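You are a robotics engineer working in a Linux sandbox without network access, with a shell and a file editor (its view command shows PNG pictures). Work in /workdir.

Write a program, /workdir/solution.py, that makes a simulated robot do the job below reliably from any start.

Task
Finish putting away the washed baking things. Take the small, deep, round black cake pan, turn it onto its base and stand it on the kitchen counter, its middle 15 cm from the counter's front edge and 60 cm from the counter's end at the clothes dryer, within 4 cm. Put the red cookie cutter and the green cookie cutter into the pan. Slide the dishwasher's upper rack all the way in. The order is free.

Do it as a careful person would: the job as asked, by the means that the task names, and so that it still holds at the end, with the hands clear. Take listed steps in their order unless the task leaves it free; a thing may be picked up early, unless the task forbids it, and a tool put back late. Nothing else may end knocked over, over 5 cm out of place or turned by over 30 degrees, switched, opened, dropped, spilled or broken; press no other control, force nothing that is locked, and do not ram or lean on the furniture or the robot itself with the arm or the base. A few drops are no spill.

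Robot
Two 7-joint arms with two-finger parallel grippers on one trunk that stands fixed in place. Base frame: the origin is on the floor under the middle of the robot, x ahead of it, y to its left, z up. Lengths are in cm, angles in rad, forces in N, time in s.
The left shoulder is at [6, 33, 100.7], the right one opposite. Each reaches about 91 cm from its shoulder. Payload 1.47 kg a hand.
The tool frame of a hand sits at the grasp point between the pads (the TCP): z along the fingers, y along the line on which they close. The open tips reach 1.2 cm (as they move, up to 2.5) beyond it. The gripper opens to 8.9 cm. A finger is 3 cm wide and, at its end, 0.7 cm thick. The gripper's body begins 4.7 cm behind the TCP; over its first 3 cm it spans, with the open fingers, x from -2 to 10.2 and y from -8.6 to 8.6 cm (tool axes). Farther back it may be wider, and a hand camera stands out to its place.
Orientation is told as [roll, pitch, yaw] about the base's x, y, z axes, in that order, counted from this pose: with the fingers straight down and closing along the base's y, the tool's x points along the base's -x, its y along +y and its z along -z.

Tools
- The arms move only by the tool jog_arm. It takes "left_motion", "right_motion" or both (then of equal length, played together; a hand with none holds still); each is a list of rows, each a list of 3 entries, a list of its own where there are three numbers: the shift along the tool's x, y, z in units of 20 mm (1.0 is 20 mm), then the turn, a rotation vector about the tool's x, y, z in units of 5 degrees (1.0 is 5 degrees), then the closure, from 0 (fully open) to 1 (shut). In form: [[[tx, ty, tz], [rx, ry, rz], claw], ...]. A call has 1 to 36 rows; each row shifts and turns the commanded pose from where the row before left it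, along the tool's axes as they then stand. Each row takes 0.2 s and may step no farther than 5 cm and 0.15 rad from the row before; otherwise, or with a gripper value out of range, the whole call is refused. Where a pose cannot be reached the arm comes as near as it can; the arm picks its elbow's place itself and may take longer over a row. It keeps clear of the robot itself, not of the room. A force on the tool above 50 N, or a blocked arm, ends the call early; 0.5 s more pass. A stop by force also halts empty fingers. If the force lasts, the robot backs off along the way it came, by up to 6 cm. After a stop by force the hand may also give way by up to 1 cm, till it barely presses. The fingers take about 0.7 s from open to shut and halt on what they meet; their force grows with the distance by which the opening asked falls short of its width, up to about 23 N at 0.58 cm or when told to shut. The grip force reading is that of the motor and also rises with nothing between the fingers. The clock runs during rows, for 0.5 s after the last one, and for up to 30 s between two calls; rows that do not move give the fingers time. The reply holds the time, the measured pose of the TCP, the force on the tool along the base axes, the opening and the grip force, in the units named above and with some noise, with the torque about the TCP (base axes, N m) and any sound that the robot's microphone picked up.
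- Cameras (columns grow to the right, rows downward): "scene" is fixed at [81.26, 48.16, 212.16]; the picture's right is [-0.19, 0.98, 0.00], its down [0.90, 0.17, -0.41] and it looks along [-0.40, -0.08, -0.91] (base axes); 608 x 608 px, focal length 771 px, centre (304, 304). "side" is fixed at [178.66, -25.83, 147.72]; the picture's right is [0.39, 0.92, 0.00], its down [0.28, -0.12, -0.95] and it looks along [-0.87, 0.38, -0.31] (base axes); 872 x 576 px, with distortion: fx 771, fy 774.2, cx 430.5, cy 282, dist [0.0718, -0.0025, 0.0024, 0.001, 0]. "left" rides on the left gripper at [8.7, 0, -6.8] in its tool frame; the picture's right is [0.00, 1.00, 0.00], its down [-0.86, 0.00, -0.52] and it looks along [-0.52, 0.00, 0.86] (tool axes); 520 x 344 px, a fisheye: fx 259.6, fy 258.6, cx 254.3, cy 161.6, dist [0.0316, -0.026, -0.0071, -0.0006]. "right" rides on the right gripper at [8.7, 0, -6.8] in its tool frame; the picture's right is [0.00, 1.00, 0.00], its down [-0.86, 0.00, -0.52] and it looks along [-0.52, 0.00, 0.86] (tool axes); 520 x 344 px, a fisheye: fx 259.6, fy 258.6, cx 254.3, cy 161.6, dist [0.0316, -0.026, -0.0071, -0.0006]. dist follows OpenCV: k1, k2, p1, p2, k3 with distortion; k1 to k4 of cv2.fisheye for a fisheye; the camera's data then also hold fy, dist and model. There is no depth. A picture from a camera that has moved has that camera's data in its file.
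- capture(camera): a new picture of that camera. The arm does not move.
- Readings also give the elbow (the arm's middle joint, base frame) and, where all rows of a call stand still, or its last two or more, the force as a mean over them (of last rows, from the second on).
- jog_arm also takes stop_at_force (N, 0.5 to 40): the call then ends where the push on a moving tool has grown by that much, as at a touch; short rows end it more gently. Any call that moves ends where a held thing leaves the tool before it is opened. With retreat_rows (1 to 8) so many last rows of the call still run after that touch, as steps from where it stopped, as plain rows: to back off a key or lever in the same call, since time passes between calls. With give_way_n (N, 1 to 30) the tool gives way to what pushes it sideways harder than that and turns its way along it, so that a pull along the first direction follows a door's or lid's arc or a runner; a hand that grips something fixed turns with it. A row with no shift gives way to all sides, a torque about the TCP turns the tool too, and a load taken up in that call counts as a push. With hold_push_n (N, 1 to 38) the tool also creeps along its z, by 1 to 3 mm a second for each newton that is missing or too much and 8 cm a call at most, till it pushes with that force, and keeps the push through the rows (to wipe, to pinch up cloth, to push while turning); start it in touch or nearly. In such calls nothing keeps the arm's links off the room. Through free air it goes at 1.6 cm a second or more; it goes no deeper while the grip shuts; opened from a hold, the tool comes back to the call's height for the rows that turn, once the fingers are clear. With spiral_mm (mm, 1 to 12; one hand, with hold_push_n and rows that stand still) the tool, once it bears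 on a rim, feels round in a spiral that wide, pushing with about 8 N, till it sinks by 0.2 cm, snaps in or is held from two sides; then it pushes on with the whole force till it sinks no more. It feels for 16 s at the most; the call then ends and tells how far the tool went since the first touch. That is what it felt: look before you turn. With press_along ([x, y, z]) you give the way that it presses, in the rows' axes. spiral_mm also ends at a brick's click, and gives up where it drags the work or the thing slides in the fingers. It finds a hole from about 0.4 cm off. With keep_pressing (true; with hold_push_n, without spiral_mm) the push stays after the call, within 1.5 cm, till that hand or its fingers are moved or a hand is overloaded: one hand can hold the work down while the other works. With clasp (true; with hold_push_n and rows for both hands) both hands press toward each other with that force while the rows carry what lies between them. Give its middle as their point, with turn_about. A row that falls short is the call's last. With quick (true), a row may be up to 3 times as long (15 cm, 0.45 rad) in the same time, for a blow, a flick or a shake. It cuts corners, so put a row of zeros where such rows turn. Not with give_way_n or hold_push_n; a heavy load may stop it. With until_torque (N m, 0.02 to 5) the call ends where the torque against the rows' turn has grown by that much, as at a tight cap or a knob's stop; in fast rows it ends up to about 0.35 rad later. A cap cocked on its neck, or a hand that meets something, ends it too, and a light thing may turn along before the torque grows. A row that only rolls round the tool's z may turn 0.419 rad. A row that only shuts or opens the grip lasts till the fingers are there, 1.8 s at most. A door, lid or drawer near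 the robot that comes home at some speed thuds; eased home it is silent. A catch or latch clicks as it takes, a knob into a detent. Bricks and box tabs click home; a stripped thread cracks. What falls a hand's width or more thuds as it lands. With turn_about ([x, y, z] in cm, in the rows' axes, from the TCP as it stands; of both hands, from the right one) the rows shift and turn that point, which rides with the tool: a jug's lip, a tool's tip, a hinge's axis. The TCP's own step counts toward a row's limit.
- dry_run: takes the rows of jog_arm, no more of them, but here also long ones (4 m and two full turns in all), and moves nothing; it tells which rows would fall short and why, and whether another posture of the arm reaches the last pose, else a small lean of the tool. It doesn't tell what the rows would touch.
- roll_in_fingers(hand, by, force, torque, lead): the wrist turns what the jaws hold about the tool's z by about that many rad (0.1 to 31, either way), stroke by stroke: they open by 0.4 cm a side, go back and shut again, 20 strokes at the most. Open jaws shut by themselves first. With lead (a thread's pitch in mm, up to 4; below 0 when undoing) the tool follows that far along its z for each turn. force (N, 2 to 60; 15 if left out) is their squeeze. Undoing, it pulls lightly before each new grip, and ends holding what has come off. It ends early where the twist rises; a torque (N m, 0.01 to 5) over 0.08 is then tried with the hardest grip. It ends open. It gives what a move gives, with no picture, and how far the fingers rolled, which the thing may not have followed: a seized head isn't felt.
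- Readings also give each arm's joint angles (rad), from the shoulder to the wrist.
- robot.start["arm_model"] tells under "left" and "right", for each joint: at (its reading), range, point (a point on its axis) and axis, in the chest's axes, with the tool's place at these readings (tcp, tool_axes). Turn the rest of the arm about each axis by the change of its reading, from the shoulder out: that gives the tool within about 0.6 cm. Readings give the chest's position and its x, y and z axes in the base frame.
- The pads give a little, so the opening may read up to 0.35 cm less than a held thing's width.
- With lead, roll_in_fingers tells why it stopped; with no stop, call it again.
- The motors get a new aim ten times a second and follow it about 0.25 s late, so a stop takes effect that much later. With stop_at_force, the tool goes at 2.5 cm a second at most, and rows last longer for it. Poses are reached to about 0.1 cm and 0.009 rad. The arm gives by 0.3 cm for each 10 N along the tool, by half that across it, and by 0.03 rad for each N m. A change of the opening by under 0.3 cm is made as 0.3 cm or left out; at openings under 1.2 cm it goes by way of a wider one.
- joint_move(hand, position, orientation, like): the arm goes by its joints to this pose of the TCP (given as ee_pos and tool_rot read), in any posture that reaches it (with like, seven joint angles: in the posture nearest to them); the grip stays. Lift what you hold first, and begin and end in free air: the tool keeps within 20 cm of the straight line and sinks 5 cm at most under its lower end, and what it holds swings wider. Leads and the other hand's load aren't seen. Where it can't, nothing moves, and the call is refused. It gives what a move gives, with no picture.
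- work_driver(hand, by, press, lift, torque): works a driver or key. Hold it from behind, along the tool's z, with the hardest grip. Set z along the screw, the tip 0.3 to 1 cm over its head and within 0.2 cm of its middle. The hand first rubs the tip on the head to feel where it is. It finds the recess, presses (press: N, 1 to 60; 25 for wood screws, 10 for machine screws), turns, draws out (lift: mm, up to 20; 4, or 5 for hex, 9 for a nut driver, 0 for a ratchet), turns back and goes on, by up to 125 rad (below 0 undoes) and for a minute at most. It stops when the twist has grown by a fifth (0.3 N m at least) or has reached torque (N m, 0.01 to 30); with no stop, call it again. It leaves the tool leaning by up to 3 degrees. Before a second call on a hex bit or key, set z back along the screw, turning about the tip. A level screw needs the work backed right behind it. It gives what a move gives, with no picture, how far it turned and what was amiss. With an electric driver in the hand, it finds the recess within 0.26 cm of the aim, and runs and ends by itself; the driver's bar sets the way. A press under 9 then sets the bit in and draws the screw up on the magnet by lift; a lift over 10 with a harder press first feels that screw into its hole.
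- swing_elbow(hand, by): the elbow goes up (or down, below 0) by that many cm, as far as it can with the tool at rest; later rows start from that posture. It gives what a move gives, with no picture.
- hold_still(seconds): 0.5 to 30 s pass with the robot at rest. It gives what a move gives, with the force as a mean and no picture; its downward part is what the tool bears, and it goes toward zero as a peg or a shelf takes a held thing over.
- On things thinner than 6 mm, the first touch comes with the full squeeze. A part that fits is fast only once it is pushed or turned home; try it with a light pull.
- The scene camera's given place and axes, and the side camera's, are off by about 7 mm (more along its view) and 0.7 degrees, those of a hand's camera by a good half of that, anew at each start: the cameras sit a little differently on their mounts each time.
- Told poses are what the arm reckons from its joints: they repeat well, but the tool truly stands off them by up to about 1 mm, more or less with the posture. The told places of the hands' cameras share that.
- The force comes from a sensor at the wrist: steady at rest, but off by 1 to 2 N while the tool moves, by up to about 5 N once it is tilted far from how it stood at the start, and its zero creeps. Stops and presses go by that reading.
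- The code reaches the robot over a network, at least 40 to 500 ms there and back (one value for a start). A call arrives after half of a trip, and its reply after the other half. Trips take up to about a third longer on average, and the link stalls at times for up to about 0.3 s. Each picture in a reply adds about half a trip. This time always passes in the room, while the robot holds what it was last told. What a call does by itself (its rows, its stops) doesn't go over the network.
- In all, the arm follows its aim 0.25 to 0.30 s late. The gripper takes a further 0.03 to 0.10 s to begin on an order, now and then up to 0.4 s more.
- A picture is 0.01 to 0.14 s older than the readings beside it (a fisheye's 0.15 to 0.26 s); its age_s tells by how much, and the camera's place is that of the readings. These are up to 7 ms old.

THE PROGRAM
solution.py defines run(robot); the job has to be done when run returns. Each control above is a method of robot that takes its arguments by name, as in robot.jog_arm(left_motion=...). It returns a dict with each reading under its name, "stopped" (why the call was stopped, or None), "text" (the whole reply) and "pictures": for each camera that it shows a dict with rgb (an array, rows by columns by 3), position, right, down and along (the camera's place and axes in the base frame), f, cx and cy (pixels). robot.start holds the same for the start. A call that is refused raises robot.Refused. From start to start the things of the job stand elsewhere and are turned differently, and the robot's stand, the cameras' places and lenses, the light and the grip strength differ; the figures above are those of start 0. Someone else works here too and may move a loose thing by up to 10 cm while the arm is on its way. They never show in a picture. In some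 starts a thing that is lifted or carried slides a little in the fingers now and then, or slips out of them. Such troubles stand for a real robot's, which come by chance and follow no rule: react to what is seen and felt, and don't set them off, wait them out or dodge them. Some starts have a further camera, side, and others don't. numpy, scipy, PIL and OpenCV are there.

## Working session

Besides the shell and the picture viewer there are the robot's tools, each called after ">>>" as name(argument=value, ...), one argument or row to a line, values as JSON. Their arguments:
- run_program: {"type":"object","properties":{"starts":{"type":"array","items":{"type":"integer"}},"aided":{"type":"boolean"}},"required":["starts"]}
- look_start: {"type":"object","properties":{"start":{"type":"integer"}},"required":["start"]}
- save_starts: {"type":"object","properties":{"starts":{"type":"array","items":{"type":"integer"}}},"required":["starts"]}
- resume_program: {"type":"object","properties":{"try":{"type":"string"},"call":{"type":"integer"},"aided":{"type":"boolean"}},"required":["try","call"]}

Start 0 reads:
clock: 0.0
left_ee_pos: [33.89, 50.54, 113.58]
left_tool_rot: [0.0, 0.0, 0.0]
left_wrist_force: [0.0, 0.0, 0.0]
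left_moment: [0.0, 0.0, 0.0]
left_grip_width: 8.87
left_grasp_force: 0.0
left_joint angles: [-1.059, -0.51, 0.344, 1.997, 0.166, 1.628, 2.395]
left_elbow: [2.61, 23.39, 128.7]
right_ee_pos: [31.94, 2.26, 113.93]
right_tool_rot: [0.0, 0.0, 0.0]
right_wrist_force: [0.0, 0.0, 0.0]
right_moment: [0.0, 0.0, 0.0]
right_grip_width: 8.87
right_grasp_force: 0.0
right_joint angles: [0.84, -0.11, 0.089, 1.667, 0.01, 1.583, -2.215]
right_elbow: [7.0, -31.19, 130.39]
chest position: [0.01, 0.02, 100.7]
chest axes: [[1.0, -0.0002, 0.0], [0.0002, 1.0, 0.0], [0.0, 0.0, 1.0]]
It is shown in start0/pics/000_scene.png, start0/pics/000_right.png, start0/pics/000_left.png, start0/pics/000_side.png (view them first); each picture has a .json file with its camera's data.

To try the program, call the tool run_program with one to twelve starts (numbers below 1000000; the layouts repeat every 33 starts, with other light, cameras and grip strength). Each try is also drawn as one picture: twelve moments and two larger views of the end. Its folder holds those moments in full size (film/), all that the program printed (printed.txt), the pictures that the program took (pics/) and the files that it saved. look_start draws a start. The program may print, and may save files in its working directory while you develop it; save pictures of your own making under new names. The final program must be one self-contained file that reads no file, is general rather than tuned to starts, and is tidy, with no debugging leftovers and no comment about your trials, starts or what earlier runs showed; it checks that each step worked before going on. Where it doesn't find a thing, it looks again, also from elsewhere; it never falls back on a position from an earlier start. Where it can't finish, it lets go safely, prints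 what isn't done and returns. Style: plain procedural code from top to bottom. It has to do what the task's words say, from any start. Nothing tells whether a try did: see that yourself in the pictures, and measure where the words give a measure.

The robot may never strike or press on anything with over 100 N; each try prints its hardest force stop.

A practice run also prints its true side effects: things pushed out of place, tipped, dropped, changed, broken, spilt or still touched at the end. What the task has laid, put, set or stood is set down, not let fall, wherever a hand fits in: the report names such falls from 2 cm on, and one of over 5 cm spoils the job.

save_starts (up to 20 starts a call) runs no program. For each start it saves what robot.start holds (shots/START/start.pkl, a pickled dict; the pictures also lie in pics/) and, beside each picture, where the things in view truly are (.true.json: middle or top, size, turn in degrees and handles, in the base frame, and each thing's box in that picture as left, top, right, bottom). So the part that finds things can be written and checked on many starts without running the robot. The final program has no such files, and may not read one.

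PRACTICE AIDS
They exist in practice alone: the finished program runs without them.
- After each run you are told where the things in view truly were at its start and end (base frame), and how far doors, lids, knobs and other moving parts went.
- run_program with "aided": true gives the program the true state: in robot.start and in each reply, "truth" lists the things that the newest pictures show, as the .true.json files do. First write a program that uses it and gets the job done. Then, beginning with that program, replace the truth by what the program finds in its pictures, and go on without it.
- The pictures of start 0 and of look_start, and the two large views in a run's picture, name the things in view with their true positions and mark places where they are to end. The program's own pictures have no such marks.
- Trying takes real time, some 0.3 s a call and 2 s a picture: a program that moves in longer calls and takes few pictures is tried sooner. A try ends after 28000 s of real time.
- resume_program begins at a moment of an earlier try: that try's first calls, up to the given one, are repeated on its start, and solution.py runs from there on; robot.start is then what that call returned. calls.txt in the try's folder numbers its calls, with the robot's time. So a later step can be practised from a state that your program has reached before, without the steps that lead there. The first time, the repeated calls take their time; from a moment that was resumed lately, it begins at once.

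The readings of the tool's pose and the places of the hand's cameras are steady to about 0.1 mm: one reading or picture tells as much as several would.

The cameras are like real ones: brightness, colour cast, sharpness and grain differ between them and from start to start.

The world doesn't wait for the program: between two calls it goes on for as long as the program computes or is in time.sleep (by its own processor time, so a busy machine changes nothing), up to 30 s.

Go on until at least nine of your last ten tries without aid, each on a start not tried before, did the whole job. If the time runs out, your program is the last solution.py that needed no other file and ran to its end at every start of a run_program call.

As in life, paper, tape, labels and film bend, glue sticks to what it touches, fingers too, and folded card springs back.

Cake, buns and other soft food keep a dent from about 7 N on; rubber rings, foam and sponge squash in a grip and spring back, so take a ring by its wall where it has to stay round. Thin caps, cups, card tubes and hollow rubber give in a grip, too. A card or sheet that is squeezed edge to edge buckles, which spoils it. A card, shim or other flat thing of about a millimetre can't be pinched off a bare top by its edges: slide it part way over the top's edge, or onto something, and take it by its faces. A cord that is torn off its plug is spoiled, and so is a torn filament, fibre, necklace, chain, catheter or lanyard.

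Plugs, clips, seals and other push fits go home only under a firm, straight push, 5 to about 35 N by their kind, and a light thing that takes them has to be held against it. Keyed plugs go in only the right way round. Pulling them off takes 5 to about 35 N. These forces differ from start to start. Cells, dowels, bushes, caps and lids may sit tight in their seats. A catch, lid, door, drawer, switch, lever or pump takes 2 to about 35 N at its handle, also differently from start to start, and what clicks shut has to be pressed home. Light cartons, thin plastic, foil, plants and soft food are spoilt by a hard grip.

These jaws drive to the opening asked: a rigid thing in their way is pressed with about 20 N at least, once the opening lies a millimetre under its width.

```bash
cd /workdir; ls -laR . | head -60; cat start0/pics/*.json; nproc; python3 -V; pip list 2>/dev/null
```

```text
.:
total 16
drwxr-xr-x  4 agent agent 4096 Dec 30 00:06 .
drwxr-xr-x 22 root  root  4096 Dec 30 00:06 ..
drwxr-xr-x  2 agent agent 4096 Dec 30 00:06 pics
drwxr-xr-x  3 agent agent 4096 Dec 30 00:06 start0

./pics:
total 8
drwxr-xr-x 2 agent agent 4096 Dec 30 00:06 .
drwxr-xr-x 4 agent agent 4096 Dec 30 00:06 ..

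./start0:
total 12
drwxr-xr-x 3 agent agent 4096 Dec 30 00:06 .
drwxr-xr-x 4 agent agent 4096 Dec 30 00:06 ..
drwxr-xr-x 2 agent agent 4096 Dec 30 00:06 pics

./start0/pics:
total 2060
drwxr-xr-x 2 agent agent   4096 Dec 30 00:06 .
drwxr-xr-x 3 agent agent   4096 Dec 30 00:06 ..
-rw-r--r-- 1 agent agent    272 Jan  1  1970 000_left.json
-rw-r--r-- 1 agent agent 259411 Jan  1  1970 000_left.png
-rw-r--r-- 1 agent agent    268 Jan  1  1970 000_right.json
-rw-r--r-- 1 agent agent 309572 Jan  1  1970 000_right.png
-rw-r--r-- 1 agent agent    196 Jan  1  1970 000_scene.json
-rw-r--r-- 1 agent agent 673123 Jan  1  1970 000_scene.png
-rw-r--r-- 1 agent agent    273 Jan  1  1970 000_side.json
-rw-r--r-- 1 agent agent 834697 Jan  1  1970 000_side.png
{"position": [25.21, 50.48, 120.41], "right": [0.0014, 1.0, -0.0002], "down": [0.8558, -0.0012, 0.5173], "along": [0.5173, -0.0008, -0.8558], "f": 259.6, "cx": 254.3, "cy": 161.6, "fy": 258.6, "dist": [0.0316, -0.026, -0.0071, -0.0006], "model": "fisheye", "age_s": 0.174}{"position": [23.32, 2.19, 120.73], "right": [0.0008, 1.0, 0.001], "down": [0.8556, -0.0011, 0.5177], "along": [0.5177, 0.0004, -0.8556], "f": 259.6, "cx": 254.3, "cy": 161.6, "fy": 258.6, "dist": [0.0316, -0.026, -0.0071, -0.0006], "model": "fisheye", "age_s": 0.246}{"position": [81.26, 48.16, 212.16], "right": [-0.1868, 0.9824, 0.0], "down": [0.8963, 0.1705, -0.4093], "along": [-0.4021, -0.0765, -0.9124], "f": 770.9, "cx": 304.0, "cy": 304.0, "age_s": 0.048}{"position": [178.66, -25.83, 147.72], "right": [0.3947, 0.9188, 0.0], "down": [0.2828, -0.1215, -0.9515], "along": [-0.8742, 0.3755, -0.3078], "f": 771.0, "cx": 430.5, "cy": 282.0, "fy": 774.2, "dist": [0.0718, -0.0025, 0.0024, 0.001, 0], "model": "radial", "age_s": 0.04}2
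Python 3.13.15
```

View /workdir/start0/pics/000_scene.png

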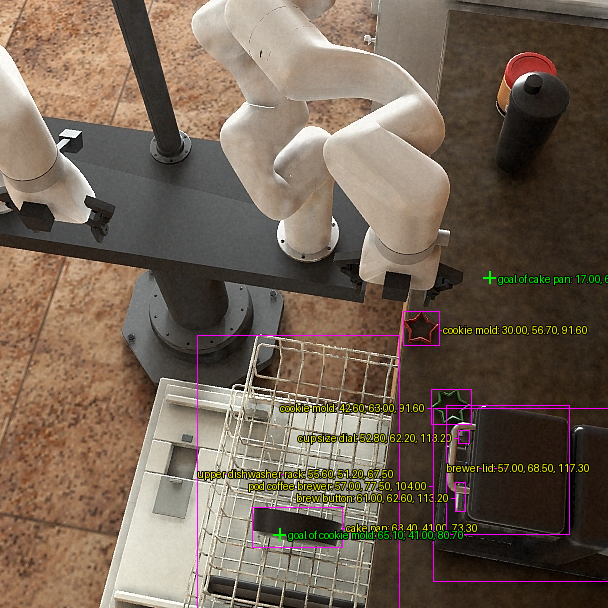

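View /workdir/start0/pics/000_side.png

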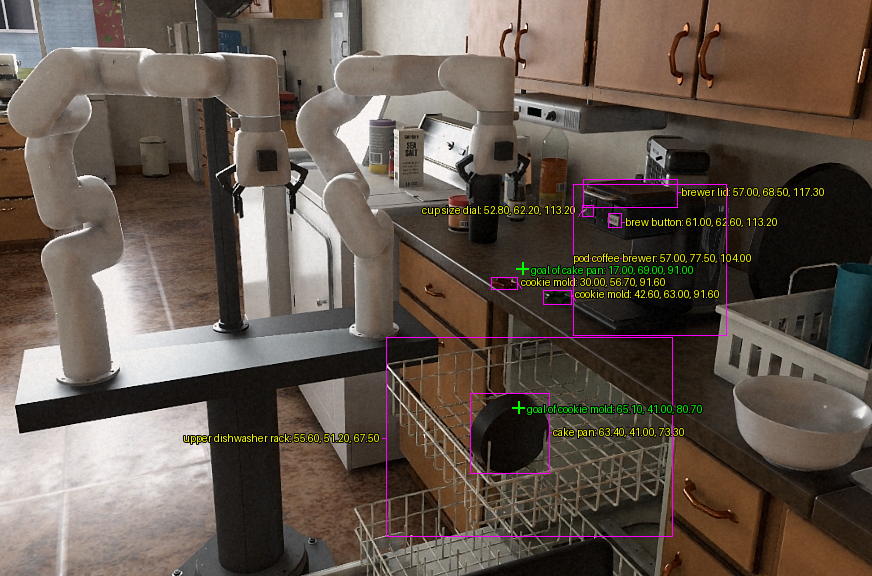

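View /workdir/start0/pics/000_left.png

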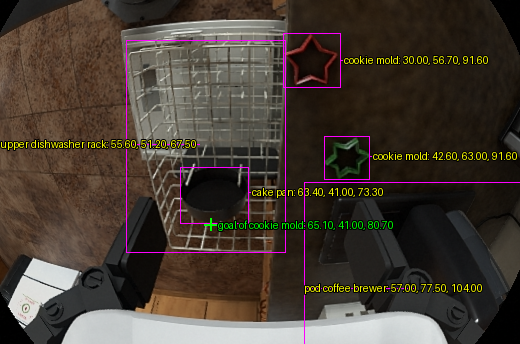

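View /workdir/start0/pics/000_right.png

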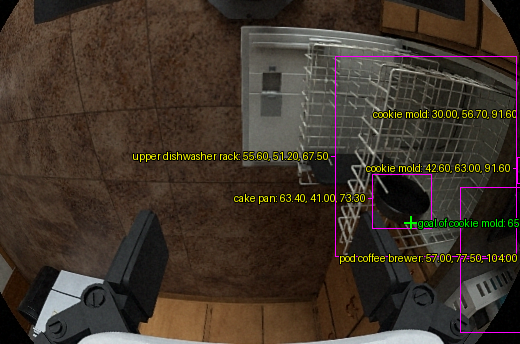

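>>> save_starts(
  starts=[0,1,2,3,4,5,6,7,8,9,10,11,12,13,14,15,16,17,18,19],
)

```text
shots/0: start.pkl, pics/000_scene.true.json, pics/000_right.true.json, pics/000_left.true.json, pics/000_side.true.json
shots/1: start.pkl, pics/000_scene.true.json, pics/000_right.true.json, pics/000_left.true.json, pics/000_side.true.json
shots/2: start.pkl, pics/000_scene.true.json, pics/000_right.true.json, pics/000_left.true.json, pics/000_side.true.json
shots/3: start.pkl, pics/000_scene.true.json, pics/000_right.true.json, pics/000_left.true.json, pics/000_side.true.json
shots/4: start.pkl, pics/000_scene.true.json, pics/000_right.true.json, pics/000_left.true.json, pics/000_side.true.json
shots/5: start.pkl, pics/000_scene.true.json, pics/000_right.true.json, pics/000_left.true.json, pics/000_side.true.json
shots/6: start.pkl, pics/000_scene.true.json, pics/000_right.true.json, pics/000_left.true.json, pics/000_side.true.json
shots/7: start.pkl, pics/000_scene.true.json, pics/000_right.true.json, pics/000_left.true.json, pics/000_side.true.json
shots/8: start.pkl, pics/000_scene.true.json, pics/000_right.true.json, pics/000_left.true.json, pics/000_side.true.json
shots/9: start.pkl, pics/000_scene.true.json, pics/000_right.true.json, pics/000_left.true.json, pics/000_side.true.json
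shots/10: start.pkl, pics/000_scene.true.json, pics/000_right.true.json, pics/000_left.true.json, pics/000_side.true.json
shots/11: start.pkl, pics/000_scene.true.json, pics/000_right.true.json, pics/000_left.true.json, pics/000_side.true.json
shots/12: start.pkl, pics/000_scene.true.json, pics/000_right.true.json, pics/000_left.true.json, pics/000_side.true.json
shots/13: start.pkl, pics/000_scene.true.json, pics/000_right.true.json, pics/000_left.true.json, pics/000_side.true.json
shots/14: start.pkl, pics/000_scene.true.json, pics/000_right.true.json, pics/000_left.true.json, pics/000_side.true.json
shots/15: start.pkl, pics/000_scene.true.json, pics/000_right.true.json, pics/000_left.true.json, pics/000_side.true.json
shots/16: start.pkl, pics/000_scene.true.json, pics/000_right.true.json, pics/000_left.true.json, pics/000_side.true.json
shots/17: start.pkl, pics/000_scene.true.json, pics/000_right.true.json, pics/000_left.true.json, pics/000_side.true.json
shots/18: start.pkl, pics/000_scene.true.json, pics/000_right.true.json, pics/000_left.true.json, pics/000_side.true.json
shots/19: start.pkl, pics/000_scene.true.json, pics/000_right.true.json, pics/000_left.true.json, pics/000_side.true.json
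```

```bash
cd /workdir; ls shots/0 shots/0/pics; cat shots/0/pics/000_scene.true.json; echo; python3 -c "
import pickle,numpy as np
s=pickle.load(open('shots/0/start.pkl','rb'))
for k,v in s.items():
    if k=='pictures':
        for c,p in v.items(): print(c,{a:(b if a!='rgb' else b.shape) for a,b in p.items()})
    else: print(k,':',v)
"; python3 -c "
import numpy,scipy,cv2,PIL; print(numpy.__version__,scipy.__version__,cv2.__version__,PIL.__version__)
import matplotlib"
```

```text
shots/0:
pics
start.pkl

shots/0/pics:
000_left.json
000_left.png
000_left.true.json
000_right.json
000_right.png
000_right.true.json
000_scene.json
000_scene.png
000_scene.true.json
000_side.json
000_side.png
000_side.true.json
{"time_s": 0.0, "things": [{"name": "cake pan", "centre": [63.4, 41.0, 73.3], "size": [15.8, 15.4, 4.2], "yaw": -90.0, "tilt": 85, "foot_top_z": [65.4, 81.1], "box": [252, 507, 342, 547]}, {"name": "left counter", "top": [27.0, 67.0, 91.0], "size": [22.0, 132.0], "yaw": -90.0}, {"name": "cookie mold", "centre": [30.0, 56.7, 91.6], "size": [4.8, 4.8, 1.2], "yaw": 148.0, "tilt": 0, "foot_top_z": [91.0, 92.2], "box": [403, 311, 439, 345]}, {"name": "cookie mold", "centre": [42.6, 63.0, 91.6], "size": [4.8, 4.8, 1.2], "yaw": -46.0, "tilt": 0, "foot_top_z": [91.0, 92.2], "box": [431, 389, 471, 424]}, {"name": "upper dishwasher rack", "centre": [55.6, 51.2, 67.5], "handles": [[55.5, 27.5, 76.0]], "moves": "slides", "axis": [0.0, -1.0, 0.0], "now": 36.0, "shut_open": [0.0, 38.0], "box": [197, 335, 399, 608]}, {"name": "cup size dial", "centre": [52.8, 62.2, 113.2], "handles": [[52.8, 61.9, 113.2]], "moves": "turns", "axis": [0.0, 1.0, 0.0], "pivot": [52.8, 62.9, 113.2], "now": 60.0, "shut_open": [0.0, 120.0], "box": [458, 430, 469, 443]}, {"name": "brewer lid", "centre":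 [57.0, 68.5, 117.3], "handles": [[57.0, 60.6, 117.3]], "moves": "turns", "axis": [-1.0, 0.0, 0.0], "pivot": [57.0, 74.5, 117.2], "now": -0.0, "shut_open": [0.0, 80.0], "box": [446, 405, 569, 534]}, {"name": "brew button", "centre": [61.0, 62.6, 113.2], "handles": [[61.0, 62.2, 113.2]], "moves": "slides", "axis": [0.0, 1.0, 0.0], "now": -0.0, "shut_open": [0.0, 0.3], "box": [455, 482, 465, 511]}, {"name": "pod coffee brewer", "centre": [57.0, 77.5, 104.0], "size": [16.0, 30.0, 26.0], "yaw": 0.0, "tilt": 0, "foot_top_z": [91.0, 117.0], "box": [433, 408, 608, 581]}]}
stopped : None
text : clock: 0.0
left_ee_pos: [33.89, 50.54, 113.58]
left_tool_rot: [0.0, 0.0, 0.0]
left_wrist_force: [0.0, 0.0, 0.0]
left_moment: [0.0, 0.0, 0.0]
left_grip_width: 8.87
left_grasp_force: 0.0
left_joint angles: [-1.059, -0.51, 0.344, 1.997, 0.166, 1.628, 2.395]
left_elbow: [2.61, 23.39, 128.7]
right_ee_pos: [31.94, 2.26, 113.93]
right_tool_rot: [0.0, 0.0, 0.0]
right_wrist_force: [0.0, 0.0, 0.0]
right_moment: [0.0, 0.0, 0.0]
right_grip_width: 8.87
right_grasp_force: 0.0
right_joint angles: [0.84, -0.11, 0.089, 1.667, 0.01, 1.583, -2.215]
right_elbow: [7.0, -31.19, 130.39]
chest position: [0.01, 0.02, 100.7]
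chest axes: [[1.0, -0.0002, 0.0], [0.0002, 1.0, 0.0], [0.0, 0.0, 1.0]]
clock : 0.0
left_ee_pos : [33.89, 50.54, 113.58]
left_tool_rot : [0.0, 0.0, 0.0]
left_wrist_force : [0.0, 0.0, 0.0]
left_moment : [0.0, 0.0, 0.0]
left_grip_width : 8.87
left_grasp_force : 0.0
left_joint angles : [-1.059, -0.51, 0.344, 1.997, 0.166, 1.628, 2.395]
left_elbow : [2.61, 23.39, 128.7]
right_ee_pos : [31.94, 2.26, 113.93]
right_tool_rot : [0.0, 0.0, 0.0]
right_wrist_force : [0.0, 0.0, 0.0]
right_moment : [0.0, 0.0, 0.0]
right_grip_width : 8.87
right_grasp_force : 0.0
right_joint angles : [0.84, -0.11, 0.089, 1.667, 0.01, 1.583, -2.215]
right_elbow : [7.0, -31.19, 130.39]
chest position : [0.01, 0.02, 100.7]
chest axes : [[1.0, -0.0002, 0.0], [0.0002, 1.0, 0.0], [0.0, 0.0, 1.0]]
scene {'position': array([ 81.26,  48.16, 212.16]), 'right': array([-0.1868,  0.9824,  0.    ]), 'down': array([ 0.8963,  0.1705, -0.4093]), 'along': array([-0.4021, -0.0765, -0.9124]), 'f': 770.9, 'cx': 304.0, 'cy': 304.0, 'age_s': 0.048, 'rgb': (608, 608, 3)}
right {'position': array([ 23.32,   2.19, 120.73]), 'right': array([8.e-04, 1.e+00, 1.e-03]), 'down': array([ 0.8556, -0.0011,  0.5177]), 'along': array([ 5.177e-01,  4.000e-04, -8.556e-01]), 'f': 259.6, 'cx': 254.3, 'cy': 161.6, 'fy': 258.6, 'dist': array([ 0.0316, -0.026 , -0.0071, -0.0006]), 'model': 'fisheye', 'age_s': 0.246, 'rgb': (344, 520, 3)}
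left {'position': array([ 25.21,  50.48, 120.41]), 'right': array([ 1.4e-03,  1.0e+00, -2.0e-04]), 'down': array([ 0.8558, -0.0012,  0.5173]), 'along': array([ 5.173e-01, -8.000e-04, -8.558e-01]), 'f': 259.6, 'cx': 254.3, 'cy': 161.6, 'fy': 258.6, 'dist': array([ 0.0316, -0.026 , -0.0071, -0.0006]), 'model': 'fisheye', 'age_s': 0.174, 'rgb': (344, 520, 3)}
side {'position': array([178.66, -25.83, 147.72]), 'right': array([0.3947, 0.9188, 0.    ]), 'down': array([ 0.2828, -0.1215, -0.9515]), 'along': array([-0.8742,  0.3755, -0.3078]), 'f': 771.0, 'cx': 430.5, 'cy': 282.0, 'fy': 774.2, 'dist': array([ 0.0718, -0.0025,  0.0024,  0.001 ,  0.    ]), 'model': 'radial', 'age_s': 0.04, 'rgb': (576, 872, 3)}
arm_model : {'left': {'at': [-1.05889, -0.51051, 0.34366, 1.99753, 0.1665, 1.62874, 2.39477], 'range': [[-3.05433, 3.05433], [-2.02458, 2.05949], [-3.05433, 3.05433], [-0.05236, 3.15905], [-3.05433, 3.05433], [-1.65806, 3.10669], [-3.05433, 3.05433]], 'point': [[6.0, 33.0, 0.0], [6.0, 33.0, 0.0], [-1.01, 20.52, 25.56], [2.64, 23.41, 27.98], [28.29, 45.4, 37.59], [28.29, 45.4, 37.59], [33.87, 50.55, 27.88]], 'axis': [[0.0, 0.0, -1.0], [-0.8718, 0.4899, 0.0], [0.2393, 0.426, -0.8725], [-0.6768, 0.7175, 0.1646], [-0.7328, -0.678, -0.0577], [-0.6791, 0.7341, -0.0009], [-0.0004, 0.0008, 1.0]], 'slides': [False, False, False, False, False, False, False], 'tcp': [33.88, 50.54, 12.9], 'tool_axes': [[-1.0, 0.0003, -0.0004], [0.0003, 1.0, -0.0008], [0.0004, -0.0008, -1.0]]}, 'right': {'at': [0.83881, -0.10943, 0.08954, 1.66696, 0.0096, 1.58301, -2.21412], 'range': [[-3.05433, 3.05433], [-2.02458, 2.05949], [-3.05433, 3.05433], [-0.05236, 3.15905], [-3.05433, 3.05433], [-1.65806, 3.10669], [-3.05433, 3.05433]], 'point': [[6.0, -33.0, 0.0], [6.0, -33.0, 0.0], [3.86, -35.38, 29.12], [6.99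, -31.2, 29.7], [27.39, -3.82, 37.88], [27.39, -3.82, 37.88], [31.95, 2.27, 28.19]], 'axis': [[0.0, 0.0, 1.0], [-0.7439, 0.6683, 0.0], [-0.0729, -0.0812, 0.994], [-0.8003, 0.5995, -0.0098], [0.5994, 0.8004, 0.0128], [-0.8004, 0.5994, -0.0002], [0.0005, 0.0004, -1.0]], 'slides': [False, False, False, False, False, False, False], 'tcp': [31.96, 2.27, 13.21], 'tool_axes': [[-1.0, -0.0005, -0.0005], [-0.0005, 1.0, 0.0004], [0.0005, 0.0004, -1.0]]}}
2.3.5 1.16.1 4.12.0 12.3.0Traceback (most recent call last):
  File "<string>", line 3, in <module>
    import matplotlib
ModuleNotFoundError: No module named 'matplotlib'
```

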